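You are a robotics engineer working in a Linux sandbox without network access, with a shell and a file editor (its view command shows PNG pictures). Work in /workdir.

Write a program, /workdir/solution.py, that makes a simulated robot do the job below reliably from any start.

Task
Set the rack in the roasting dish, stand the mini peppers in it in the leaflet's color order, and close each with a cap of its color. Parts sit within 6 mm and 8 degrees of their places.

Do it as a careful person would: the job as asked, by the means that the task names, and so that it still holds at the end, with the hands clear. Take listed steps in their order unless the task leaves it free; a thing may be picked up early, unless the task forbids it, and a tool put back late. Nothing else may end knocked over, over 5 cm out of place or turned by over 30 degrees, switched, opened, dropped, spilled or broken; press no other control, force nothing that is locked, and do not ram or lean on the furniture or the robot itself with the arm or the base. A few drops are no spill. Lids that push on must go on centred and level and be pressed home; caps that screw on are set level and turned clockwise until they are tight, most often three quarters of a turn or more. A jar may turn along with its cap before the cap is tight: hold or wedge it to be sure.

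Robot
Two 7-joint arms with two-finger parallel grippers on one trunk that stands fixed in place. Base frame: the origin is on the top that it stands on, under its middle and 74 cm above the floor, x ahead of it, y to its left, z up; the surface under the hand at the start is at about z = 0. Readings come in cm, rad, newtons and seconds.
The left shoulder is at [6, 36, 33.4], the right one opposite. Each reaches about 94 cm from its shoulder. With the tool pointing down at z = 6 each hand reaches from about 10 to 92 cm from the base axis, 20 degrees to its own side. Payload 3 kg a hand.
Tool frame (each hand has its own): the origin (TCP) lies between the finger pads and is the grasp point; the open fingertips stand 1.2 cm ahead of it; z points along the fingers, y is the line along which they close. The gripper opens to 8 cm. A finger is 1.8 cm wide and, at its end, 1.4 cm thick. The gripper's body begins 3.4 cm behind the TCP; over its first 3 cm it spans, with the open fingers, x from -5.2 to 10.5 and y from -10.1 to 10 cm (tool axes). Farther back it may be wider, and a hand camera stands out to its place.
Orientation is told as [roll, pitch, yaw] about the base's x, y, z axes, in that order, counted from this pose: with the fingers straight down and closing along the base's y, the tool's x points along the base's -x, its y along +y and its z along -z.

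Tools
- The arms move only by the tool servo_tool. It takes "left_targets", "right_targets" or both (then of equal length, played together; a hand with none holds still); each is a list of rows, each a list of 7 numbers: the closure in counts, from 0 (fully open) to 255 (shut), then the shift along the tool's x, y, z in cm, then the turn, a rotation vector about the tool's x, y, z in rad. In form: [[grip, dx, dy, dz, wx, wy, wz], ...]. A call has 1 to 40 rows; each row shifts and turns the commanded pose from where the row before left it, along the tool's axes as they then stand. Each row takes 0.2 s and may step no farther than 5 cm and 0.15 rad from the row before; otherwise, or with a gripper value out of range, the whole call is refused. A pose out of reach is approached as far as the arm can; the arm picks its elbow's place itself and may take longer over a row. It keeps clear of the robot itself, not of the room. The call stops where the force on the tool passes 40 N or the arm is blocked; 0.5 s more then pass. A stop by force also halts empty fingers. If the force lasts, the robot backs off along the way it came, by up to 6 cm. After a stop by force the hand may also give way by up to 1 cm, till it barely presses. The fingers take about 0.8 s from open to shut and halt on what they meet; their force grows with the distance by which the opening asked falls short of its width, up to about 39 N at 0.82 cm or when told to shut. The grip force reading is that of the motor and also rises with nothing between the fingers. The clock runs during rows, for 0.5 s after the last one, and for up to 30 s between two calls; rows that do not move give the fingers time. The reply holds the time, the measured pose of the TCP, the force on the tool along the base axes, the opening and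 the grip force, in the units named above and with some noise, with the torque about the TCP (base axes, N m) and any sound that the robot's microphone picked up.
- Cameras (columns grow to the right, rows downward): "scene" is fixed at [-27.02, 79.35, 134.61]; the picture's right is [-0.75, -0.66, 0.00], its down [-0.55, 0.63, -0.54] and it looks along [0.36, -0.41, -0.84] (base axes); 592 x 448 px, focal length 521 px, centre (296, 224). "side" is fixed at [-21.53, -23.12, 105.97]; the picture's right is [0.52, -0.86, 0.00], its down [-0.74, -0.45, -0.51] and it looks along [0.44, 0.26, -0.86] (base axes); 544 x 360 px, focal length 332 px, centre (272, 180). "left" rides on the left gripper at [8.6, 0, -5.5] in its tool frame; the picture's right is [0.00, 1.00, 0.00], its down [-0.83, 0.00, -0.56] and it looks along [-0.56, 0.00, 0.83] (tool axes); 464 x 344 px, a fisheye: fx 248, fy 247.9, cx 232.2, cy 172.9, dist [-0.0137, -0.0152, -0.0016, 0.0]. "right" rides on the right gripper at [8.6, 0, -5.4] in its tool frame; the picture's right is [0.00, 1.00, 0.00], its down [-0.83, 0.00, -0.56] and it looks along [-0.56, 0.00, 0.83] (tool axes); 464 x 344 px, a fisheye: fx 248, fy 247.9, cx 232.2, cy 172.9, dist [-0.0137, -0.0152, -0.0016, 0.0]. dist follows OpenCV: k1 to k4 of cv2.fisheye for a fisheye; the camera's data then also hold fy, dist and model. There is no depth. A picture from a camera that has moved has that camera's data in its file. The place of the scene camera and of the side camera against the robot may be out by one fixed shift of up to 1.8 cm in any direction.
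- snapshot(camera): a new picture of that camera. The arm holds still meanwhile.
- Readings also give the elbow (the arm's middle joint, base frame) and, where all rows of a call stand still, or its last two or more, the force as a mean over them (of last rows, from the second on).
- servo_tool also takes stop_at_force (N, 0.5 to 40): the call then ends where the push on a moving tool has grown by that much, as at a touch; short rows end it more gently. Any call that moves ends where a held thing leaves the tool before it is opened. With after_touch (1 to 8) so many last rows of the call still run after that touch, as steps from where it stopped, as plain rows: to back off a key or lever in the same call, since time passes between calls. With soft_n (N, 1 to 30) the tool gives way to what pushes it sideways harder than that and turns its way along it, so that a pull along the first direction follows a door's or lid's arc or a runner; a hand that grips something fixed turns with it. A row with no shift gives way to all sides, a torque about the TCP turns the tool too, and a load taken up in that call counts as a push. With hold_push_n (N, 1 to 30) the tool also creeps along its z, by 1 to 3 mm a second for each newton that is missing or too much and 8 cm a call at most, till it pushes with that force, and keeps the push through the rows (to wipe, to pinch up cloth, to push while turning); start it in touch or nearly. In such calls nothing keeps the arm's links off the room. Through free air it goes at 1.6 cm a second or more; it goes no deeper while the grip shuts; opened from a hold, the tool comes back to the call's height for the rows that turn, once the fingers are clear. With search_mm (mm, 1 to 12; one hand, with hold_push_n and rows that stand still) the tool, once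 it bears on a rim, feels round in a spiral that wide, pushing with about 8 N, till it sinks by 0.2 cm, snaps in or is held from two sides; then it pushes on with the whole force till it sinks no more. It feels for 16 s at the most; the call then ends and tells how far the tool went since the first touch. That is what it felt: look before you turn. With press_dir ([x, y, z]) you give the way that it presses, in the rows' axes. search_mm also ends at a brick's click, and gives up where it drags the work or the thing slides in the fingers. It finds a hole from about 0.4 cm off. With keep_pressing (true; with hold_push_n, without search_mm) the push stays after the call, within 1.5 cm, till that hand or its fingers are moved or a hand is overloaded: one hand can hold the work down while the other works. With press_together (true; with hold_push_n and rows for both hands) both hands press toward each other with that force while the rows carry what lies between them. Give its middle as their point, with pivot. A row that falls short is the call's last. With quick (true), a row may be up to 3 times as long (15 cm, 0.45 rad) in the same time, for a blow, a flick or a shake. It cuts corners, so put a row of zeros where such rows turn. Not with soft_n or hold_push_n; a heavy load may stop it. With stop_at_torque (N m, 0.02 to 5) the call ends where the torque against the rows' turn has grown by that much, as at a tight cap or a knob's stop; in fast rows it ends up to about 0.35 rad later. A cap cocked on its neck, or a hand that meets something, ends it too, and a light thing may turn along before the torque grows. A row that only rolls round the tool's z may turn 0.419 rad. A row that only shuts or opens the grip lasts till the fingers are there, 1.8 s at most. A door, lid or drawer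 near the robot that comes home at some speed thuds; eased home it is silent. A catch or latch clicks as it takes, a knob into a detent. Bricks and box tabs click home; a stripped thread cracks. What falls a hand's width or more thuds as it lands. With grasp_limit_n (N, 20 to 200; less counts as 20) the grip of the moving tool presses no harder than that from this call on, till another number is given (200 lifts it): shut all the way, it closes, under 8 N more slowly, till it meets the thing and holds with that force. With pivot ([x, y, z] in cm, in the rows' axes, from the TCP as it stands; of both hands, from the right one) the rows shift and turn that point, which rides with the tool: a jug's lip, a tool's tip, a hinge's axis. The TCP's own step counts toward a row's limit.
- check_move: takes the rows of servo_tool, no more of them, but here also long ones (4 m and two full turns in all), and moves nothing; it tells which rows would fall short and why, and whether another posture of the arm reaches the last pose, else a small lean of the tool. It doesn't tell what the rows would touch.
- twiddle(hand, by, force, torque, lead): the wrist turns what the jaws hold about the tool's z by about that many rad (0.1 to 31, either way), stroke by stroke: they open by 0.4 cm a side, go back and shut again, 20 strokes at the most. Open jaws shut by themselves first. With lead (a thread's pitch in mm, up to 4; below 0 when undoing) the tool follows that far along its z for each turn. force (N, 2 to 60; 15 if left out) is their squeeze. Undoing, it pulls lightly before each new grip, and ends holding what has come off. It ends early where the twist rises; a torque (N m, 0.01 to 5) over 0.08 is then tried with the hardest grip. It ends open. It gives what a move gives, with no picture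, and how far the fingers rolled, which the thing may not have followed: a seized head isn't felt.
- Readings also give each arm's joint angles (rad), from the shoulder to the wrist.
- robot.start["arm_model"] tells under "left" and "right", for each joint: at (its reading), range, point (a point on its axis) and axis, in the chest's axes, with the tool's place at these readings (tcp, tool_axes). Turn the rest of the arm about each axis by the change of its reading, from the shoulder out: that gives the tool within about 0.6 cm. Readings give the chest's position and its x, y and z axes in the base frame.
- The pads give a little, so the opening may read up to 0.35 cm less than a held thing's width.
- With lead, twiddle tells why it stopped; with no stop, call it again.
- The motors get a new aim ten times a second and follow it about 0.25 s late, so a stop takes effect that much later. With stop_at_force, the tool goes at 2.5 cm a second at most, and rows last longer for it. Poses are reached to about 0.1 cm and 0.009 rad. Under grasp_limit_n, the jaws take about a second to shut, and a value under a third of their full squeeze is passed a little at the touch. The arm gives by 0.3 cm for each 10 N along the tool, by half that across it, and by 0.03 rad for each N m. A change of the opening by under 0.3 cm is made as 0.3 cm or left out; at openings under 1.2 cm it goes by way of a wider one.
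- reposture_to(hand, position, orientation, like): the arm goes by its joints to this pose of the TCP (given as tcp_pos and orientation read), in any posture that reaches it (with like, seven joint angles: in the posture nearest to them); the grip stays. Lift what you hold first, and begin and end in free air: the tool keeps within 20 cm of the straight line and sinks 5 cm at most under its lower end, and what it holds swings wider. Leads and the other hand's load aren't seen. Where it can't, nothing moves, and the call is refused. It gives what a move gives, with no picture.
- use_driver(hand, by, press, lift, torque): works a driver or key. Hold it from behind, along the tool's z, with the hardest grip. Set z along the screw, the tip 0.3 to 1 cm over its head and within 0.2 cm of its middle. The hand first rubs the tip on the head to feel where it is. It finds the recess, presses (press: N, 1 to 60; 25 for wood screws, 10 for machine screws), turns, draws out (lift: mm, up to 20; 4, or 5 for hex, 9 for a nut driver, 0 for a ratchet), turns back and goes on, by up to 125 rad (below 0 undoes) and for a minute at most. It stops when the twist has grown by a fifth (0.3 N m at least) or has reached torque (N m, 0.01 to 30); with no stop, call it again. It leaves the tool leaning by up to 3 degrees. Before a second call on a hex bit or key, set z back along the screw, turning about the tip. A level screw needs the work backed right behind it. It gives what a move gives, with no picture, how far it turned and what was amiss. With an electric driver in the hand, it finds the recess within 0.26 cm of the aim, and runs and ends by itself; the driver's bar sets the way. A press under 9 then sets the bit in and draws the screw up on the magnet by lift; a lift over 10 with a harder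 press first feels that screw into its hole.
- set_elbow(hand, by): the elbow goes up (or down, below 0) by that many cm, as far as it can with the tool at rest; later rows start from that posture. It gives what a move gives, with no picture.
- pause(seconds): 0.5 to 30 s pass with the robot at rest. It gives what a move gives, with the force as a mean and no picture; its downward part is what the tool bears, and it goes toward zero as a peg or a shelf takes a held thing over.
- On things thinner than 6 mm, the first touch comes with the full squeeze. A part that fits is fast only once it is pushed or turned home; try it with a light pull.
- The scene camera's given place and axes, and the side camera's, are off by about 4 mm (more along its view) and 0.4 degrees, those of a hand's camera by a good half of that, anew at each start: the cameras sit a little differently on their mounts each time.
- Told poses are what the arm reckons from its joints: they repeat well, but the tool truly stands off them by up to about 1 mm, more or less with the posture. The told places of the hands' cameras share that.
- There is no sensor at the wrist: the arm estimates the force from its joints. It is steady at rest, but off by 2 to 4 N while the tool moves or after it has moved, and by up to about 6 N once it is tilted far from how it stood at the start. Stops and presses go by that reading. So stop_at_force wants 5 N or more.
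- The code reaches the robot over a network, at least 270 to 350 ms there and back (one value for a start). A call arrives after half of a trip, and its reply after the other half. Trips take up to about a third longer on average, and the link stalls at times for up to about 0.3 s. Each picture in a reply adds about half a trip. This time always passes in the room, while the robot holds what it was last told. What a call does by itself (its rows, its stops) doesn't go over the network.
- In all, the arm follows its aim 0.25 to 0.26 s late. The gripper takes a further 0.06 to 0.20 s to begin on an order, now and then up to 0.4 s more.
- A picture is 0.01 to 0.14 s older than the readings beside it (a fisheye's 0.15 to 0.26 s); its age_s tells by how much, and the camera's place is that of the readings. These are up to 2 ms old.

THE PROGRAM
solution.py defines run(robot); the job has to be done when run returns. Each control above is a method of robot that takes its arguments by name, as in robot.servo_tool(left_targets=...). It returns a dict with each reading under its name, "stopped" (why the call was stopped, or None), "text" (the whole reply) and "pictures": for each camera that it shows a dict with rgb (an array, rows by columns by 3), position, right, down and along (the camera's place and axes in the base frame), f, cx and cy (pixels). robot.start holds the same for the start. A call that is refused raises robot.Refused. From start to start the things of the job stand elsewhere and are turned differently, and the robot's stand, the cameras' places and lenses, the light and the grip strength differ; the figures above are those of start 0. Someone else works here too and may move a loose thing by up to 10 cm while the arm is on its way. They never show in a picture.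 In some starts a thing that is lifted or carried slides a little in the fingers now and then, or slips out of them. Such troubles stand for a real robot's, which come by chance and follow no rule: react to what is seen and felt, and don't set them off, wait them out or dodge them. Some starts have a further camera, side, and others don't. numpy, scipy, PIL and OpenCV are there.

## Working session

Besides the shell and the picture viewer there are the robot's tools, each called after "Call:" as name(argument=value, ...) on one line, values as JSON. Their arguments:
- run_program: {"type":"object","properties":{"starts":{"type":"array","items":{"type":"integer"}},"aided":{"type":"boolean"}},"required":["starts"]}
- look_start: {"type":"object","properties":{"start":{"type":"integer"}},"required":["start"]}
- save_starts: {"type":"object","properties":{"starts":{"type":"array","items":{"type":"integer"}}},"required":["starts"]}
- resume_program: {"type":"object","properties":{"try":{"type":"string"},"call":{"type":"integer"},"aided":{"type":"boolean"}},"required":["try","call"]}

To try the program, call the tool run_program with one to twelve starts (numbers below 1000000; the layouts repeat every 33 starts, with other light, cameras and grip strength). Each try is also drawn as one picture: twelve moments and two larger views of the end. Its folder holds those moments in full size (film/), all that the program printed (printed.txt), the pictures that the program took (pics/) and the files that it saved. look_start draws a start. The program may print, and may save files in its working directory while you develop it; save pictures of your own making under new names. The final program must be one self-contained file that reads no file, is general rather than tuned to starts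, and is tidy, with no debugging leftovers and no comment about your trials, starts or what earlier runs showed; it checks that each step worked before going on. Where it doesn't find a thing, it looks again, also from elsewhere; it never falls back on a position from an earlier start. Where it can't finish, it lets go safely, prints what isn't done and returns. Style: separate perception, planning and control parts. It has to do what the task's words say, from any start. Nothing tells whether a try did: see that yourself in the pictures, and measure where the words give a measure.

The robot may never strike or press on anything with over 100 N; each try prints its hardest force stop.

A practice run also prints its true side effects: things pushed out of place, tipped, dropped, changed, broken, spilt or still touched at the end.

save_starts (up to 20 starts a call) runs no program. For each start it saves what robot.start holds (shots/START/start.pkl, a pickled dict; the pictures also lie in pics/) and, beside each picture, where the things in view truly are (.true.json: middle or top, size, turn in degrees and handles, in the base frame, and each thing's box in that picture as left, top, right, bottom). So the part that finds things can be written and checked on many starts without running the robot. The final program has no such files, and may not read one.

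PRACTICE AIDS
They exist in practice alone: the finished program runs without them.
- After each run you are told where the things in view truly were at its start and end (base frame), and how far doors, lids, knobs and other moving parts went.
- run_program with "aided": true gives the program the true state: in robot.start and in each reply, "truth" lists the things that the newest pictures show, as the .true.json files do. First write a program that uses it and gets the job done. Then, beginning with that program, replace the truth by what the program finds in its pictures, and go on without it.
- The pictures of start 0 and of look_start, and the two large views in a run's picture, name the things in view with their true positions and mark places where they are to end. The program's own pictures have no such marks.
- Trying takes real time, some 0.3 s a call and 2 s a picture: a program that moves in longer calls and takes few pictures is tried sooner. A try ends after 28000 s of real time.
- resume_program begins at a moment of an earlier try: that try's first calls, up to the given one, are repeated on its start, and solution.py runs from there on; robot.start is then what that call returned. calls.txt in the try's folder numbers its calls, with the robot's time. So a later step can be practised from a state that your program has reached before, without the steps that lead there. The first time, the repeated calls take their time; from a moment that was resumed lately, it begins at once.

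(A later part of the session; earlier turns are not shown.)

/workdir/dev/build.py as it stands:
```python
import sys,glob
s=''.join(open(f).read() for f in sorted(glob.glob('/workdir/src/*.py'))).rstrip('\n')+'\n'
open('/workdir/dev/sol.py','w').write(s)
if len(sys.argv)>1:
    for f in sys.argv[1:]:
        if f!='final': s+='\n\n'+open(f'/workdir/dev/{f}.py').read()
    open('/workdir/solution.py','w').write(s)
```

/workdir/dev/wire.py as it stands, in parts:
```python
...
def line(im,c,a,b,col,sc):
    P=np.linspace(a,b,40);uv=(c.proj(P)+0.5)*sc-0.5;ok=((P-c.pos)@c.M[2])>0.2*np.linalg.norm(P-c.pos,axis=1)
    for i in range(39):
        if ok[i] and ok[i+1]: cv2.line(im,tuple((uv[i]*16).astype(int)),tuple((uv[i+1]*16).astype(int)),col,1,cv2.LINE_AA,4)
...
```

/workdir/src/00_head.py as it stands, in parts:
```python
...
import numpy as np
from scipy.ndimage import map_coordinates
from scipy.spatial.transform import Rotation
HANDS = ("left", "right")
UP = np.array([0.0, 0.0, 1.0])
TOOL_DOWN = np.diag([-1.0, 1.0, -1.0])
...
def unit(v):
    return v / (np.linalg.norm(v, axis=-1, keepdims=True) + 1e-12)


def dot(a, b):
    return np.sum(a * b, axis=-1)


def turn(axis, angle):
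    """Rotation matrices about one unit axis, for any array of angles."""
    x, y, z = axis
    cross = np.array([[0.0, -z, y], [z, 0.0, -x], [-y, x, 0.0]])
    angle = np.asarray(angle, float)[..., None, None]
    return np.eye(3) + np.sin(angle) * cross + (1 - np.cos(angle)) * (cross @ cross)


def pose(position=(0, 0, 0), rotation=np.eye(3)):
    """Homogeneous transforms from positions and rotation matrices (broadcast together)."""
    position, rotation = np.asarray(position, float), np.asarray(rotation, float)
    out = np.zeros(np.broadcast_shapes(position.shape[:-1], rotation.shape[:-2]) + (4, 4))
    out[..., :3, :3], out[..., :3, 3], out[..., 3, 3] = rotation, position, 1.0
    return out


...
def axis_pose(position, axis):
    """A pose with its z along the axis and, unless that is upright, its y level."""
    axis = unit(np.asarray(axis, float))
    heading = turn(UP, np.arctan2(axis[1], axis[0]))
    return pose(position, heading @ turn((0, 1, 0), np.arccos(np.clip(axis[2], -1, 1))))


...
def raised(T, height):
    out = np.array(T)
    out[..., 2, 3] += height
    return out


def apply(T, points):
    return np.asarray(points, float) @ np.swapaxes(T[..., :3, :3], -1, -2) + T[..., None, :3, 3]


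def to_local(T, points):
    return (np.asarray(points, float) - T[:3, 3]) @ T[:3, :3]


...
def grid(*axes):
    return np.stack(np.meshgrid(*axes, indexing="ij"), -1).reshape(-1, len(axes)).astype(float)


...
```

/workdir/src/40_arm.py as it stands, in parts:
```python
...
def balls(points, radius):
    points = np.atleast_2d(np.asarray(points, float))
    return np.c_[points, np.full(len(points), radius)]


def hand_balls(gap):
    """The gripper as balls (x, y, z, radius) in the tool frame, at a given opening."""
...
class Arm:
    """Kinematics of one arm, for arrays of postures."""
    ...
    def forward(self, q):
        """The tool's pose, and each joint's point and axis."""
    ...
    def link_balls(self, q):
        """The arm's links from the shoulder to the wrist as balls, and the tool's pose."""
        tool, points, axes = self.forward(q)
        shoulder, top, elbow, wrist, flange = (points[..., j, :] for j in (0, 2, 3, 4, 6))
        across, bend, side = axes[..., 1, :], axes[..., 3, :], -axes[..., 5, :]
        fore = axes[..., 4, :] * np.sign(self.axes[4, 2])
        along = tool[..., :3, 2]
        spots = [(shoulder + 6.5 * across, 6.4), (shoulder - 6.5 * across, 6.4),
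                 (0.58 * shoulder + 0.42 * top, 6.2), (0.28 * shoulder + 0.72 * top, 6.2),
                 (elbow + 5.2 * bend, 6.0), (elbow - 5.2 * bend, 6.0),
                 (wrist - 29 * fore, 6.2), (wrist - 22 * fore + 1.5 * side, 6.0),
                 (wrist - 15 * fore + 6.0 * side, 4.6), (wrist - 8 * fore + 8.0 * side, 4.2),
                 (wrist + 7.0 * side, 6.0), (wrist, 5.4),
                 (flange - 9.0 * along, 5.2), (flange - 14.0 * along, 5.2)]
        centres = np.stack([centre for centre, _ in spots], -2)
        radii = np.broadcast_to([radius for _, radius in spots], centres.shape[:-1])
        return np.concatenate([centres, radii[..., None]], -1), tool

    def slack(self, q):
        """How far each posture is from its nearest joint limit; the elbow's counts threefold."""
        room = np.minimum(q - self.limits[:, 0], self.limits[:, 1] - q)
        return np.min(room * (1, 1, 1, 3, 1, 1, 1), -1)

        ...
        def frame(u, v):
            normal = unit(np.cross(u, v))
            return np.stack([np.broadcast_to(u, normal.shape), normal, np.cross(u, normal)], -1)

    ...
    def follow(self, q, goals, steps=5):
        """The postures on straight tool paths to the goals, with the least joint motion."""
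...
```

View /workdir/view/a.png

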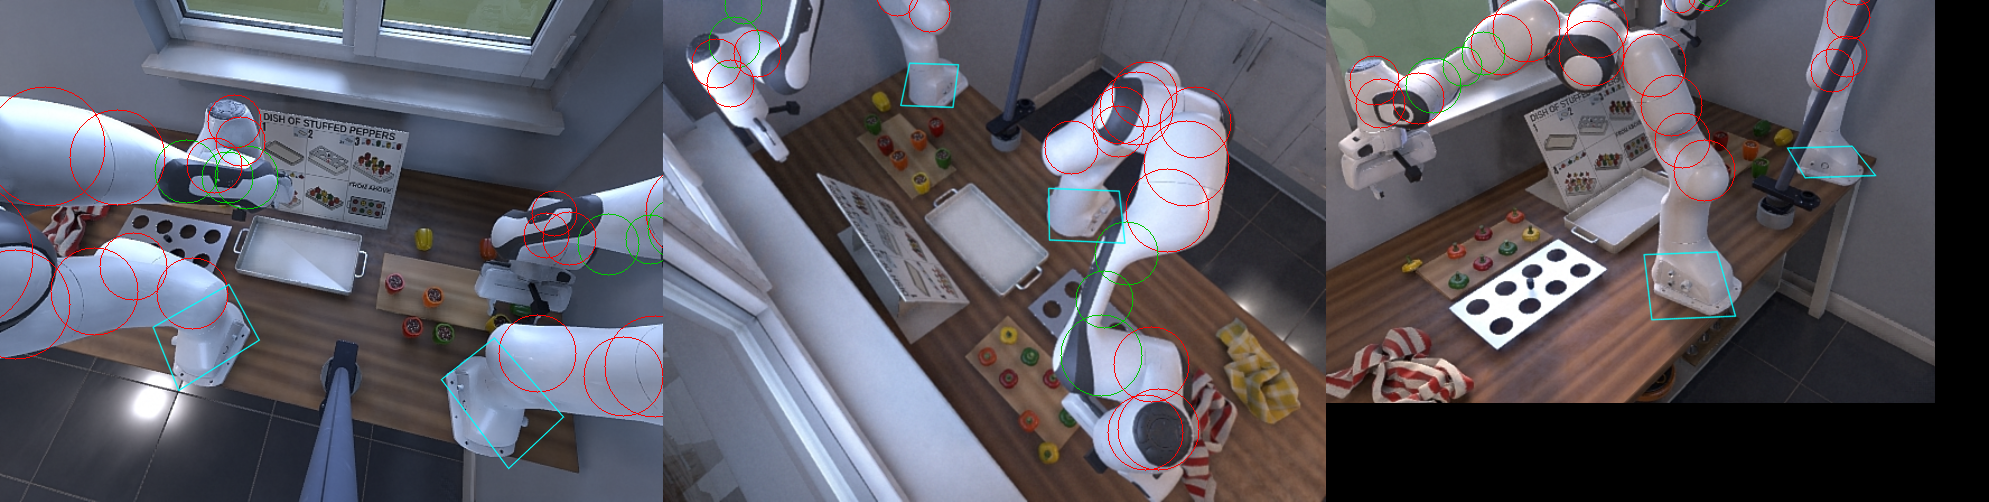

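```bash
cd /workdir; python3 - <<'E'
s=open('src/40_arm.py').read()
s=s.replace('''        across, bend, side = axes[..., 1, :], axes[..., 3, :], -axes[..., 5, :]
        fore = axes[..., 4, :] * np.sign(self.axes[4, 2])
''','''        mirror = np.sign(self.axes[4, 2])
        across, bend, fore, side = (mirror * axes[..., j, :] for j in (1, 3, 4, 5))
''')
s=s.replace('''(flange - 9.0 * along, 5.2), (flange - 14.0 * along, 5.2)]''','''(flange - 9.0 * along, 5.4), (flange - 14.5 * along, 5.6)]''')
open('src/40_arm.py','w').write(s)
E
cat > src/10_model.py <<'E'
# ----------------------------------------------------------------------------------------------
# The things of the job
# ----------------------------------------------------------------------------------------------

COLOURS = ("red", "orange", "yellow", "green")

DISH_HALF, DISH_RIM, DISH_FLOOR, DISH_WALL = (17.25, 9.5), 3.4, 0.4, 0.3
RACK_HALF, RACK_TOP = (16.65, 8.9), 2.4
KNOB_RADIUS, KNOB_TOP = 0.87, 5.0
HOLES, HOLE_RADIUS = grid((4.3, -4.3), (12.0, 4.0, -4.0, -12.0))[:, ::-1], 2.55
BOARD_HALF, BOARD_TOP = (15.5, 8.5), 1.0
SHEET_WIDTH, SHEET_HEIGHT, SHEET_LEAN, SHEET_FOOT = 42.0, 29.7, np.radians(25), 20.0


@dataclass(frozen=True, eq=False)
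class Shape:
    """A round part. Its origin is the middle of its bottom, and its z points to its top."""
    name: str
    profile: np.ndarray     # (height, radius) of the coloured skin
    height: float
    middle: float           # height of the skin's middle
    width: float            # opening of the fingers that hold it
    grip_height: float      # where the pads take it


PEPPER = Shape("pepper", np.array([(0.0, 1.3), (0.3, 1.8), (1.0, 2.15), (2.5, 2.42), (4.2, 2.55), (5.6, 2.55)]),
               height=5.6, middle=2.9, width=4.85, grip_height=3.9)
CAP = Shape("cap", np.array([(0.7, 2.4), (1.1, 2.38), (1.6, 2.05), (1.95, 1.4)]),
            height=3.9, middle=1.2, width=4.5, grip_height=1.2)
MOUTH_RADIUS, STUFFING_TOP = 2.05, 4.8
PLUG_HEIGHT, STEM_RADIUS = 0.7, 0.4


@dataclass(eq=False)
class Part:
    shape: Shape
    colour: str
    pose: np.ndarray
    score: float = 0.0      # how well it matched the pictures, up to 1

    @property
    def centre(self):
        return self.pose[:3, 3] + self.shape.middle * self.pose[:3, 2]

    def __str__(self):
        return f"{self.colour} {self.shape.name}"


@dataclass
class World:
    """What is known of the table. Dish, rack and boards have their x along their long side."""
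    corner: np.ndarray = field(default_factory=lambda: np.array([66.0, -51.0]))
    leaflet: np.ndarray = None
    dish: np.ndarray = None
    rack: np.ndarray = None
    boards: list = field(default_factory=list)
    parts: list = field(default_factory=list)


E
cat > src/45_solids.py <<'E'
class Solid:
    """A box, or with a radius a box or cylinder that is rounded about its z."""

    def __init__(self, frame, centre, half, radius=0.0):
        self.frame, self.half, self.radius = frame @ pose(centre), np.array(half, float), radius
        self.extent = np.abs(self.frame[:3, :3]) @ (self.half + (radius, radius, 0))

    def distance(self, points):
        over = np.abs(to_local(self.frame, points)) - self.half
        x, y, z = over[..., 0], over[..., 1], over[..., 2]
        side = np.hypot(np.maximum(x, 0), np.maximum(y, 0)) + np.minimum(np.maximum(x, y), 0) - self.radius
        return np.hypot(np.maximum(side, 0), np.maximum(z, 0)) + np.minimum(np.maximum(side, z), 0)


def clearance(solids, spheres, limit=6.0):
    """The least distance, up to the limit, between the solids and each set of balls."""
    centres, radii = spheres[..., :3], spheres[..., 3]
    least = np.full(radii.shape, limit)
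    if radii.size == 0:
        return least.min(-1)
    sets = tuple(range(radii.ndim - 1))
    low, high = (centres - radii[..., None]).min(sets), (centres + radii[..., None]).max(sets)
    for solid in solids:
        middle, reach = solid.frame[:3, 3], solid.extent + limit
        near = np.all((low < middle + reach) & (high > middle - reach), -1)
        if near.any():
            least[..., near] = np.minimum(least[..., near], solid.distance(centres[..., near, :]) - radii[..., near])
    return least.min(-1)


def placed(T, spheres):
    centres = apply(T, spheres[:, :3])
    return np.concatenate([centres, np.broadcast_to(spheres[:, 3:], centres.shape[:-1] + (1,))], -1)


def part_solids(part):
    if part.shape is PEPPER:
        return [Solid(part.pose, (0, 0, 3.4), (0, 0, 2.2), 2.6), Solid(part.pose, (0, 0, 0.6), (0, 0, 0.6), 2.1)]
    return [Solid(part.pose, (0, 0, 0.8), (0, 0, 0.8), 2.45), Solid(part.pose, (0, 0, 1.8), (0, 0, 0.25), 1.9),
            Solid(part.pose, (0, 0, 2.9), (0, 0, 1.0), 0.7)]


def rack_solids(rack):
    return [Solid(rack, (0, 0, RACK_TOP / 2), (*RACK_HALF, RACK_TOP / 2)),
            Solid(rack, (0, 0, KNOB_TOP / 2), (0, 0, KNOB_TOP / 2), KNOB_RADIUS)]


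def dish_solids(dish):
    (long, wide), high, wall = DISH_HALF, DISH_RIM / 2, DISH_WALL / 2
    solids = [Solid(dish, (0, 0, DISH_FLOOR / 2), (long, wide, DISH_FLOOR / 2))]
    for side in (1, -1):
        solids += [Solid(dish, (0, side * (wide - wall), high), (long, wall, high)),
                   Solid(dish, (side * (long - wall), 0, high), (wall, wide, high)),
                   Solid(dish, (side * (long + 1.5), 0, high), (1.5, 4.3, high))]
    return solids


def leaflet_solids(leaflet):
    """The sheet, the back and the foot of the leaflet's stand; its frame has x pointing into it."""
    half = SHEET_WIDTH / 2 + 0.3
    sheet = leaflet @ pose(rotation=turn((0, 1, 0), SHEET_LEAN))
    return [Solid(sheet, (1.0, 0, SHEET_HEIGHT / 2), (1.3, half, SHEET_HEIGHT / 2 + 0.3)),
            Solid(leaflet, (SHEET_FOOT - 4.5, 0, 13.0), (4.5, half, 13.0)),
            Solid(leaflet, (SHEET_FOOT / 2 + 2, 0, 4.0), (SHEET_FOOT / 2 - 2, half, 4.0))]


def room_solids(world):
    """The table, the two walls and the camera pole between the arms."""
    wall_x, wall_y = world.corner
    pole = axis_pose((0.8, 0, 0), (-0.185, 0, 1))
    return [Solid(pose(), (0, 0, -50), (300, 300, 50)),
            Solid(pose(), (wall_x + 50, 0, 0), (50, 300, 300)),
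            Solid(pose(), (0, wall_y - 50, 0), (300, 50, 300)),
            Solid(pole, (0, 0, 55), (0, 0, 55), 3.5),
            Solid(pose(), (-1, 0, 5.5), (3, 0, 5.5), 5.0)]


def base_solids(arm):
    foot = pose((*arm.shoulder[:2], 0))
    return [Solid(foot, (0, 0, 15), (0, 0, 15), 6.0), Solid(foot, (-4, 0, 6), (4, 0, 6), 7.0),
            Solid(foot, (-5, 0, 1.5), (6, 5, 1.5), 4.8)]


def world_solids(world, without=()):
    """Everything on and round the table, but for the parts named (or "rack")."""
    solids = room_solids(world)
    if world.leaflet is None:
        solids.append(Solid(pose((41, 20, 0), turn((0, 1, 0), SHEET_LEAN)), (10, 0, 15), (10, 40, 15)))
        solids.append(Solid(pose(), (0, 0, 4), (300, 300, 4)))
    else:
        solids += leaflet_solids(world.leaflet)
    if world.dish is not None:
        solids += dish_solids(world.dish)
    if world.rack is not None and "rack" not in without:
        solids += rack_solids(world.rack)
    solids += [Solid(board, (0, 0, BOARD_TOP / 2), (*BOARD_HALF, BOARD_TOP / 2)) for board in world.boards]
    for part in world.parts:
        if part not in without:
            solids += part_solids(part)
    return solids


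E
cat > src/50_plan.py <<'E'
# ----------------------------------------------------------------------------------------------
# Planning: postures and paths
# ----------------------------------------------------------------------------------------------

LINK_MARGIN, SELF_MARGIN, PATH_MARGIN = 1.5, 1.0, 2.0
JOINT_WEIGHTS = np.array([1.0, 1.0, 1.0, 1.0, 0.7, 0.7, 0.5])
CAMERA_MOUNT = pose((8.6, 0, -5.5), np.array([(0, 1, 0), (-0.827, 0, -0.562), (-0.562, 0, 0.827)]).T)


def travel(q_from, q_to):
    return np.linalg.norm((q_from - q_to) * JOINT_WEIGHTS, axis=-1)


class Space:
    """The free space of one arm, with the other arm standing still."""

    def __init__(self, arms, hand, postures, solids):
        other = HANDS[1 - HANDS.index(hand)]
        links, tool = arms[other].link_balls(postures[other])
        self.hand, self.arm, self.q = hand, arms[hand], postures[hand]
        self.column = base_solids(self.arm)
        self.solids = (solids + base_solids(arms[other])
                       + [Solid(pose(), ball[:3], (0, 0, 0.85 * ball[3]), ball[3]) for ball in links]
                       + [Solid(tool, (3.0, 0, -7.5), (8.3, 10.4, 8.8))])

    def hand_room(self, tools, spheres):
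        return clearance(self.solids + self.column, placed(tools, spheres))

    def arm_room(self, q):
        """How far the links keep from the room and from the arm itself, beyond their margins."""
        links, tool = self.arm.link_balls(q)
        outline = np.vstack([balls(grid((0,), (-7.6, 0, 7.6), (-6.5,)), 3.4), balls([(9.2, 0, -6.4)], 2.1),
                             balls([(0, 7.6, -13.7)], 2.4)])
        far_end = np.concatenate([links[..., 10:, :], placed(tool, outline)], -2)
        apart = far_end[..., :, None, :] - links[..., None, :4, :] * (1, 1, 1, -1)
        own = np.min(np.linalg.norm(apart[..., :3], axis=-1) - apart[..., 3], (-1, -2))
        own = np.minimum(own, clearance(self.column, links[..., 8:, :]))
        return np.minimum(clearance(self.solids, links) - LINK_MARGIN, own - SELF_MARGIN)

    def strain(self, q, room):
        """The cost of a posture: near an obstacle, near a joint limit or with the wrist twisted."""
        return (0.25 * np.maximum(3.0 - room, 0) ** 2 + 6.0 * np.maximum(0.4 - self.arm.slack(q), 0)
                + 0.15 * (q[..., 2] ** 2 + q[..., 4] ** 2))

    def stances(self, tools, rolls=36):
        """The free postures for the tool poses: (index of the pose, posture, cost)."""
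        index, q = self.arm.postures(tools, rolls)
        room = self.arm_room(q)
        free = room > 0
        return index[free], q[free], self.strain(q[free], room[free])

    def passable(self, q_from, q_to, spheres, margin, keep_level):
        q = np.linspace(q_from, q_to, 3 + int(np.abs(q_to - q_from).max() / 0.035))
        tools = self.arm.forward(q)[0]
        points = tools[:, :3, 3]
        if points[:, 2].min() < points[[0, -1], 2].min() - 4.0:
            return False
        if np.linalg.norm(points - np.linspace(points[0], points[-1], len(q)), axis=1).max() > 17.0:
            return False
        if keep_level and dot(tools[:, 2, :3], tools[0, 2, :3]).min() < np.cos(keep_level):
            return False
        room = self.arm_room(q)
        if room.min() < min(0.0, room[0] - 0.1, room[-1] - 0.1):
            return False
        room = self.hand_room(tools, spheres)
        return room.min() >= min(margin, room[0] - 0.1, room[-1] - 0.1)

    def route(self, goal, spheres, rng, barred=(), keep_level=None):
        """Postures to go through, joint by joint, from the present one to the goal; or None."""
        ends = np.array([self.q, goal])
        tools = self.arm.forward(ends)[0]
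        lifted = [self.arm.follow(ends, raised(tools, height))[:, -1] for height in (6, 14, 24)]
        for spread in (0.15, 0.35, 0.7):
            anchors = np.concatenate([ends] + lifted)
            share = rng.random((160, 1))
            extra = (share * anchors[0::2][rng.integers(4, size=160)]
                     + (1 - share) * anchors[1::2][rng.integers(4, size=160)] + rng.normal(0, spread, (160, 7)))
            extra = np.concatenate(lifted + [extra])
            free = (self.arm.slack(extra) > 0.1) & (self.arm_room(extra) > 0.5)
            free &= self.hand_room(self.arm.forward(extra)[0], spheres) > PATH_MARGIN + 0.5
            nodes = np.concatenate([ends, extra[free][:70]])
            path = self.search(nodes, spheres, barred, keep_level)
            if path is not None:
                return path
        return None

    def search(self, nodes, spheres, barred, keep_level):
        """The shortest way from node 0 to node 1; edges are checked only once they are on it."""
        lengths = travel(nodes[:, None], nodes[None]) + 0.4
        for q_from, q_to in barred:
            lengths[np.outer(travel(nodes, q_from) < 0.1, travel(nodes, q_to) < 0.1)] = np.inf
        checked = set()
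        for _ in range(150):
            before = dijkstra(np.where(np.isfinite(lengths), lengths, 0), indices=0, return_predecessors=True)[1]
            if before[1] < 0:
                return None
            path = [1]
            while path[0] != 0:
                path.insert(0, before[path[0]])
            for edge in zip(path, path[1:]):
                if edge not in checked and not self.passable(*nodes[list(edge)], spheres, PATH_MARGIN, keep_level):
                    lengths[edge] = lengths[edge[::-1]] = np.inf
                    break
                checked.add(edge)
            else:
                return nodes[path[1:]]
        return None

    def lookouts(self, target, distance, spheres, slant=0.0, heading=None, away_from=None, count=4):
        """Postures, best first, whose camera sees the target from about that distance.

        slant is the angle of the line of sight from the vertical; heading, if given, is the way
        that the camera faces; away_from is a point that the camera should keep well off.
        """
        headings = np.arange(16) * np.pi / 8 if heading is None else heading + np.array([0, -0.2, 0.2])
        options = grid(headings, slant + np.array([0, -0.25, 0.25]), (1.0, 1.25, 1.6))
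        facing = turn(UP, options[:, 0])
        sight = facing @ turn((0, 1, 0), -options[:, 1]) @ -UP
        pitch = np.radians(34 - 8) - options[:, 1]
        tools = pose(rotation=facing @ turn((0, 1, 0), pitch) @ TOOL_DOWN)
        eyes = np.asarray(target) - sight * distance * options[:, 2:]
        tools[:, :3, 3] = eyes - tools[:, :3, :3] @ CAMERA_MOUNT[:3, 3]
        cost = 4.0 * np.abs(options[:, 1] - slant) + 4.0 * (options[:, 2] - 1)
        if heading is not None:
            cost += 3.0 * np.abs(options[:, 0] - heading)
        if away_from is not None:
            cost += 12.0 * np.maximum(dot(-sight, unit(np.asarray(away_from) - target)) - 0.75, 0)
        free = np.flatnonzero(self.hand_room(tools, spheres) > PATH_MARGIN + 1.0)
        index, q, strain = self.stances(tools[free], rolls=24)
        total = cost[free[index]] + strain + travel(q, self.q)
        return distinct(q[np.argsort(total)], count)


def distinct(postures, count):
    """The first few postures that differ clearly from each other."""
    chosen = []
    while len(postures) and len(chosen) < count:
        chosen.append(postures[0])
        postures = postures[travel(postures, postures[0]) > 0.5]
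    return chosen


E
sed -i 's/^from scipy.ndimage import map_coordinates/from scipy.ndimage import map_coordinates\nfrom scipy.sparse.csgraph import dijkstra/' src/00_head.py
cat > src/70_control.py <<'E'
# ----------------------------------------------------------------------------------------------
# Control
# ----------------------------------------------------------------------------------------------

FULL_GAP, SHUT = 8.0, 255


class Control:
    """Moves the arms and the fingers, and checks that they went where they were sent."""

    def __init__(self, robot):
        self.robot = robot
        self.arms = {hand: Arm(robot.start, hand) for hand in HANDS}
        self.state = robot.start
        self.closure = dict.fromkeys(HANDS, 0)

    def tool(self, hand):
        rotation = Rotation.from_euler("xyz", self.state[f"{hand}_orientation"]).as_matrix() @ TOOL_DOWN
        return pose(self.state[f"{hand}_tcp_pos"], rotation)

    def postures(self):
        return {hand: np.array(self.state[f"{hand}_joint angles"], float) for hand in HANDS}

    def gap(self, hand):
        return self.state[f"{hand}_finger_gap"]

    def picture(self, hand):
        return self.robot.snapshot(camera=hand)["pictures"][hand]

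    def servo(self, hand, rows, **options):
        self.state = self.robot.servo_tool(**{f"{hand}_targets": [[float(v) for v in row] for row in rows]}, **options)
        return self.state["stopped"]

    def rows_to(self, hand, goal, step):
        now = self.tool(hand)
        shift = goal[:3, 3] - now[:3, 3]
        spin = Rotation.from_matrix(now[:3, :3].T @ goal[:3, :3]).as_rotvec()
        count = int(np.clip(np.ceil(max(np.linalg.norm(shift) / step, np.linalg.norm(spin) / 0.1)), 1, 38))
        frames = now[:3, :3] @ Rotation.from_rotvec(np.outer(np.arange(count) / count, spin)).as_matrix()
        return [[self.closure[hand], *(shift / count) @ frame, *spin / count] for frame in frames]

    def slide(self, hand, goal, step=2.0, touch=None):
        """Move the tool in a straight line. Returns whether it got there untouched."""
        options = {"stop_at_force": touch} if touch else {}
        stopped = self.servo(hand, self.rows_to(hand, goal, step), **options)
        return not stopped and np.linalg.norm(self.tool(hand)[:3, 3] - goal[:3, 3]) < 0.5

    def repose(self, hand, q):
        """Go to the posture by the joints. Returns False if the robot refuses that."""
        goal = self.arms[hand].forward(q)[0]
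        orientation = Rotation.from_matrix(goal[:3, :3] @ TOOL_DOWN).as_euler("xyz")
        try:
            self.state = self.robot.reposture_to(hand=hand, position=goal[:3, 3].tolist(),
                                                 orientation=orientation.tolist(), like=q.tolist())
        except self.robot.Refused:
            return False
        return True

    def open(self, hand, gap=FULL_GAP):
        self.closure[hand] = round(SHUT * (1 - gap / FULL_GAP))
        self.servo(hand, [[self.closure[hand], 0, 0, 0, 0, 0, 0]])

    def close(self, hand, force):
        self.closure[hand] = SHUT
        self.servo(hand, [[SHUT, 0, 0, 0, 0, 0, 0]], grasp_limit_n=force)
        return self.gap(hand)


E
cat > dev/logwrap.py <<'E'
import pickle as _pk, time as _tm
_run = run
class _Logged:
    def __init__(s, r):
        s._r = r; s.start = r.start; s.Refused = r.Refused; s.log = []; s.state = r.start; s.n = 0
    def __getattr__(s, name):
        def call(**kw):
            s.n += 1
            try: rep = getattr(s._r, name)(**kw)
            except s.Refused as e:
                print('#%d REFUSED' % s.n, name, kw.get('hand'), np.round(kw.get('position', 0), 1), np.round(kw.get('like', 0), 2), e); raise
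            if 'left_tcp_pos' in rep: s.state = rep
            if rep.get('stopped'): print('#%d STOP' % s.n, name, rep['stopped'][:150])
            extra = [l for l in rep['text'].split('\n') if not l.startswith(('left', 'right', 'chest', 't:', 'head', 'taken', 'stopped'))]
            if extra: print('#%d TEXT' % s.n, extra)
            if name == 'snapshot':
                rep['state'] = {k: v for k, v in s.state.items() if k not in ('pictures', 'truth', 'text', 'arm_model')}
                s.log.append(('#%d' % s.n, kw['camera'], rep))
            return rep
        return call
def run(robot):
    global LOG
    LOG = _Logged(robot); t = _tm.process_time()
    try: _run(LOG)
    finally:
        _pk.dump(dict(start=robot.start, log=LOG.log), open('log.pkl', 'wb')); print('cpu %.0f' % (_tm.process_time() - t), 'pics', len(LOG.log))
E
cat > dev/e4.py <<'E'
def run(robot):
    C=Control(robot);W=World();rng=np.random.default_rng(0)
    def go(h,*a,**k):
        for q in Space(C.arms,h,C.postures(),world_solids(W)).lookouts(*a,spheres=hand_balls(8),**k):
            path=Space(C.arms,h,C.postures(),world_solids(W)).route(q,hand_balls(8),rng)
            if path is not None and all(C.repose(h,x) for x in path):
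                C.picture(h);print(h,a,len(path),np.round(q,1),np.round(C.tool(h)[:3,3]));return
        print('NONE',h,a,k)
    go('right',(36,-28,0),42,slant=0.2,heading=0)
    go('left',(38,18,0),42,slant=0.2,heading=0)
    go('left',(38,62,0),42,slant=0.2,heading=0)
    go('left',(48,60,2),26,slant=0.0,heading=0.5)
    go('left',(26,60,2),26,slant=-0.1,heading=1.0)
    go('left',(44,56,2),22,slant=0.6,heading=-1.2)
    go('left',(50,70,2),22,slant=0.6,heading=0.8)
    go('left',(30,19,2),28,slant=0.0,heading=-0.3)
    go('left',(48,5,6),22,slant=0.6,heading=-0.3)
    go('left',(40,55,2),35,slant=0.0,heading=0)
    go('right',(24,-22,2),28,slant=-0.1,heading=0.5)
    go('right',(36,-16,2),22,slant=0.6,heading=1.2)
    go('right',(26,-38,2),24,slant=-0.4,heading=0)
    go('right',(40,-30,2),22,slant=0.5,heading=0)
E
python3 dev/build.py e4 logwrap
```

```text
(no output)
```

Call:
run_program(starts=[4,17], aided=true)

```text
start 4: the program ran to its end; ended at 48 s after 33 calls; force stops 0; side effects: none; picture: runs/007_start4/film.png
truly, at the start (base frame, cm): cream roasting dish middle [32.9, 24.8, 1.7], turned -88.0 degrees; steel pepper rack middle [28.0, 65.3, 2.5], turned -90.0 degrees; red mini pepper middle [21.1, -4.4, 3.8], turned -24.0 degrees; red pepper cap middle [53.7, 60.2, 2.9], turned 129.0 degrees; yellow mini pepper middle [32.7, 1.6, 3.1], turned 157.0 degrees; yellow pepper cap middle [44.0, 51.9, 2.9], turned -50.0 degrees; green mini pepper middle [29.1, -41.2, 2.3], turned 15.0 degrees; green pepper cap middle [43.1, 75.1, 2.9], turned -153.0 degrees; orange mini pepper middle [22.3, -22.6, 3.8], turned -177.0 degrees; orange pepper cap middle [52.9, 69.1, 2.9], turned 154.0 degrees; orange mini pepper middle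 [33.3, -13.5, 3.8], turned 10.0 degrees; orange pepper cap middle [53.4, 49.6, 2.9], turned -85.0 degrees; green mini pepper middle [14.9, -16.3, 2.8], turned -166.0 degrees; green pepper cap middle [44.0, 59.6, 2.9], turned 110.0 degrees; yellow mini pepper middle [20.0, -40.3, 2.3], turned 179.0 degrees; yellow pepper cap middle [57.6, 79.4, 2.3], turned -166.0 degrees
truly, at the end (base frame, cm): cream roasting dish middle [32.9, 24.8, 1.7], turned -88.0 degrees; steel pepper rack middle [28.0, 65.3, 2.5], turned -90.0 degrees; red mini pepper middle [21.1, -4.4, 3.8], turned -24.0 degrees; red pepper cap middle [53.7, 60.2, 2.9], turned 129.0 degrees; yellow mini pepper middle [32.7, 1.6, 3.1], turned 157.0 degrees; yellow pepper cap middle [44.0, 51.9, 2.9], turned -50.0 degrees; green mini pepper middle [29.1, -41.2, 2.3], turned 15.0 degrees; green pepper cap middle [43.1, 75.1, 2.9], turned -153.0 degrees; orange mini pepper middle [22.3, -22.6, 3.8], turned -177.0 degrees; orange pepper cap middle [52.9, 69.1, 2.9], turned 154.0 degrees; orange mini pepper middle [33.3, -13.5, 3.8], turned 10.0 degrees; orange pepper cap middle [53.4, 49.6, 2.9], turned -85.0 degrees; green mini pepper middle [14.9, -16.3, 2.8], turned -166.0 degrees; green pepper cap middle [44.0, 59.6, 2.9], turned 110.0 degrees; yellow mini pepper middle [20.0, -40.3, 2.3], turned 179.0 degrees; yellow pepper cap middle [57.6, 79.4, 2.3], turned -166.0 degrees
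right ((36, -28, 0), 42) 1 [-0.5 -0.8  0.7  2.6  0.4  1.5 -0.2] [ 35. -28.  34.]
left ((38, 18, 0), 42) 2 [ 0.  -0.5  0.4  2.5  0.3  1.4  0.3] [37. 18. 34.]
left ((38, 62, 0), 42) 1 [-0.1 -0.4 -0.5  2.4 -0.3  1.3 -0.4] [37. 62. 34.]
left ((48, 60, 2), 26) 1 [-0.1 -0.2 -0.4  2.2 -0.1  1.3  0. ] [45. 59. 35.]
left ((26, 60, 2), 26) 1 [-0.6  0.1 -0.3  2.4  0.1  1.3  0. ] [30. 66. 19.]
left ((44, 56, 2), 22) 1 [ 0.3 -0.2 -1.   2.5 -0.   0.7 -1.8] [42. 62. 21.]
left ((50, 70, 2), 22) 2 [ 0.1  0.4 -0.8  2.1  0.4  0.9  0. ] [50. 70. 16.]
left ((30, 19, 2), 28) 3 [ 1.2 -0.2 -0.7  2.5 -0.   1.2  0.3] [35. 17. 21.]
left ((48, 5, 6), 22) 1 [ 0.9 -0.2 -0.2  2.6 -0.2  0.6  0.5] [42.  7. 24.]
left ((40, 55, 2), 35) 2 [ 1.1 -0.2 -1.4  2.2 -0.3  1.4 -0.2] [45. 55. 28.]
right ((24, -22, 2), 28) 1 [-0.7 -0.7  1.3  2.6  0.5  1.5 -0.4] [ 30. -19.  21.]
right ((36, -16, 2), 22) 1 [-0.6 -0.6  1.4  2.7  0.8  0.8 -1.1] [ 36. -16.  16.]
right ((26, -38, 2), 24) 1 [-1.2 -0.4  1.3  2.7  0.3  1.2 -0.4] [ 33. -37.  16.]
right ((40, -30, 2), 22) 1 [-0.7 -0.6  1.1  2.9  0.9  0.7 -0.4] [ 38. -30.  16.]
cpu 1 pics 14

start 17: the program ran to its end; ended at 49 s after 33 calls; force stops 0; side effects: none; picture: runs/007_start17/film.png
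truly, at the start (base frame, cm): cream roasting dish middle [26.3, 19.6, 1.7], turned -94.0 degrees; steel pepper rack middle [23.0, 60.3, 2.5], turned -93.0 degrees; red mini pepper middle [66.6, -25.8, 2.3], turned 155.0 degrees; red pepper cap middle [46.9, 54.6, 2.9], turned -90.0 degrees; yellow mini pepper middle [32.4, -12.6, 3.8], turned -84.0 degrees; yellow pepper cap middle [39.0, 46.9, 2.9], turned -50.0 degrees; green mini pepper middle [31.4, -39.4, 3.8], turned 56.0 degrees; green pepper cap middle [38.5, 76.4, 2.1], turned -148.0 degrees; orange mini pepper middle [29.2, -16.6, 3.3], turned -102.0 degrees; orange pepper cap middle [46.9, 62.4, 2.9], turned 30.0 degrees; orange mini pepper middle [33.2, -21.1, 3.8], turned -44.0 degrees; orange pepper cap middle [52.8, 46.8, 2.1], turned 109.0 degrees; green mini pepper middle [18.8, -10.1, 3.8], turned 49.0 degrees; green pepper cap middle [39.0, 54.6, 2.9], turned 110.0 degrees; yellow mini pepper middle [19.6, -36.1, 3.8], turned 52.0 degrees; yellow pepper cap middle [48.3, 76.0, 2.4], turned -131.0 degrees
truly, at the end (base frame, cm): cream roasting dish middle [26.3, 19.6, 1.7], turned -94.0 degrees; steel pepper rack middle [23.0, 60.3, 2.5], turned -93.0 degrees; red mini pepper middle [66.6, -25.8, 2.3], turned 155.0 degrees; red pepper cap middle [46.9, 54.6, 2.9], turned -90.0 degrees; yellow mini pepper middle [32.4, -12.6, 3.8], turned -84.0 degrees; yellow pepper cap middle [39.0, 46.9, 2.9], turned -50.0 degrees; green mini pepper middle [31.4, -39.4, 3.8], turned 56.0 degrees; green pepper cap middle [38.5, 76.4, 2.1], turned -148.0 degrees; orange mini pepper middle [29.2, -16.6, 3.3], turned -102.0 degrees; orange pepper cap middle [46.9, 62.4, 2.9], turned 30.0 degrees; orange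 mini pepper middle [33.2, -21.1, 3.8], turned -44.0 degrees; orange pepper cap middle [52.8, 46.8, 2.1], turned 109.0 degrees; green mini pepper middle [18.8, -10.1, 3.8], turned 49.0 degrees; green pepper cap middle [39.0, 54.6, 2.9], turned 110.0 degrees; yellow mini pepper middle [19.6, -36.1, 3.8], turned 52.0 degrees; yellow pepper cap middle [48.3, 76.0, 2.4], turned -131.0 degrees
right ((36, -28, 0), 42) 1 [-0.5 -0.8  0.7  2.6  0.4  1.5 -0.2] [ 35. -28.  34.]
left ((38, 18, 0), 42) 2 [ 0.  -0.5  0.4  2.5  0.3  1.4  0.3] [37. 18. 34.]
left ((38, 62, 0), 42) 1 [-0.1 -0.4 -0.5  2.4 -0.3  1.3 -0.4] [37. 62. 34.]
left ((48, 60, 2), 26) 1 [-0.1 -0.2 -0.4  2.2 -0.1  1.3  0. ] [46. 58. 35.]
left ((26, 60, 2), 26) 1 [-0.6  0.1 -0.3  2.4  0.1  1.3  0. ] [30. 66. 19.]
left ((44, 56, 2), 22) 1 [ 0.4 -0.2 -1.   2.5 -0.   0.7 -1.8] [42. 62. 20.]
left ((50, 70, 2), 22) 2 [ 0.1  0.4 -0.8  2.1  0.4  0.9  0. ] [50. 70. 16.]
left ((30, 19, 2), 28) 3 [ 1.2 -0.2 -0.7  2.5 -0.   1.2  0.3] [35. 17. 21.]
left ((48, 5, 6), 22) 1 [ 0.9 -0.2 -0.2  2.6 -0.2  0.6  0.5] [42.  7. 25.]
left ((40, 55, 2), 35) 2 [ 1.1 -0.2 -1.4  2.2 -0.3  1.4 -0.2] [45. 55. 28.]
right ((24, -22, 2), 28) 1 [-0.7 -0.7  1.3  2.6  0.5  1.5 -0.4] [ 30. -19.  21.]
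right ((36, -16, 2), 22) 1 [-0.6 -0.6  1.4  2.7  0.8  0.8 -1.1] [ 36. -16.  16.]
right ((26, -38, 2), 24) 1 [-1.2 -0.4  1.3  2.7  0.3  1.2 -0.4] [ 33. -37.  16.]
right ((40, -30, 2), 22) 1 [-0.7 -0.6  1.1  2.9  0.9  0.7 -0.4] [ 38. -30.  16.]
cpu 1 pics 14
```

```bash
cd /workdir && ls -la . src dev runs && wc -l src/*.py dev/*.py
```

```text
.:
total 72
drwxr-xr-x  9 agent agent  4096 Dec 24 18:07 .
drwxr-xr-x 22 root  root   4096 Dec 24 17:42 ..
drwxr-xr-x  2 agent agent  4096 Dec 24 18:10 dev
drwxr-xr-x  2 agent agent  4096 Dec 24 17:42 pics
drwxr-xr-x  8 agent agent  4096 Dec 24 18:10 runs
drwxr-xr-x 35 agent agent  4096 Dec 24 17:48 shots
-rw-r--r--  1 agent agent 30183 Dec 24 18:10 solution.py
drwxr-xr-x  2 agent agent  4096 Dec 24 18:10 src
drwxr-xr-x  3 agent agent  4096 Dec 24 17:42 start0
drwxr-xr-x  2 agent agent  4096 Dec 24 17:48 view

dev:
total 96
drwxr-xr-x 2 agent agent  4096 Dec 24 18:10 .
drwxr-xr-x 9 agent agent  4096 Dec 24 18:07 ..
-rw-r--r-- 1 agent agent  2223 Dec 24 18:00 base.py
-rw-r--r-- 1 agent agent   311 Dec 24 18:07 build.py
-rw-r--r-- 1 agent agent  2003 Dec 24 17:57 cam.py
-rw-r--r-- 1 agent agent  1111 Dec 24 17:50 e1.py
-rw-r--r-- 1 agent agent  2850 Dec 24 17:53 e2.py
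-rw-r--r-- 1 agent agent  2896 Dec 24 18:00 e3.py
-rw-r--r-- 1 agent agent  1187 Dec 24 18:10 e4.py
-rw-r--r-- 1 agent agent  1263 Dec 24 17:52 kin.py
-rw-r--r-- 1 agent agent  1336 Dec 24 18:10 logwrap.py
-rw-r--r-- 1 agent agent   826 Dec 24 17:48 mont.py
-rw-r--r-- 1 agent agent   374 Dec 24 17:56 showlog.py
-rw-r--r-- 1 agent agent 27656 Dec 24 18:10 sol.py
-rw-r--r-- 1 agent agent   840 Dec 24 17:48 summ.py
-rw-r--r-- 1 agent agent   892 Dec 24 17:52 t1.py
-rw-r--r-- 1 agent agent  1488 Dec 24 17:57 t2.py
-rw-r--r-- 1 agent agent  1794 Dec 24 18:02 wire.py

runs:
total 32
drwxr-xr-x 8 agent agent 4096 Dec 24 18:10 .
drwxr-xr-x 9 agent agent 4096 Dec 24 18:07 ..
drwxr-xr-x 3 agent agent 4096 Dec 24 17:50 003_start6
drwxr-xr-x 4 agent agent 4096 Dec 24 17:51 004_start6
drwxr-xr-x 4 agent agent 4096 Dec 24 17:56 005_start6
drwxr-xr-x 4 agent agent 4096 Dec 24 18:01 006_start6
drwxr-xr-x 4 agent agent 4096 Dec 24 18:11 007_start17
drwxr-xr-x 4 agent agent 4096 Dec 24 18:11 007_start4

src:
total 44
drwxr-xr-x 2 agent agent 4096 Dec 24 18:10 .
drwxr-xr-x 9 agent agent 4096 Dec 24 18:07 ..
-rw-r--r-- 1 agent agent 3416 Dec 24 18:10 00_head.py
-rw-r--r-- 1 agent agent 2170 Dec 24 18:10 10_model.py
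-rw-r--r-- 1 agent agent 7137 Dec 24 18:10 40_arm.py
-rw-r--r-- 1 agent agent 4600 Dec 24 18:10 45_solids.py
-rw-r--r-- 1 agent agent 7349 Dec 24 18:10 50_plan.py
-rw-r--r-- 1 agent agent 2986 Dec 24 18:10 70_control.py
  104 src/00_head.py
   59 src/10_model.py
  130 src/40_arm.py
  102 src/45_solids.py
  142 src/50_plan.py
   68 src/70_control.py
   45 dev/base.py
    7 dev/build.py
   34 dev/cam.py
   22 dev/e1.py
   52 dev/e2.py
   43 dev/e3.py
   22 dev/e4.py
   28 dev/kin.py
   26 dev/logwrap.py
   17 dev/mont.py
    6 dev/showlog.py
  603 dev/sol.py
   14 dev/summ.py
   16 dev/t1.py
   20 dev/t2.py
   29 dev/wire.py
 1589 total
```

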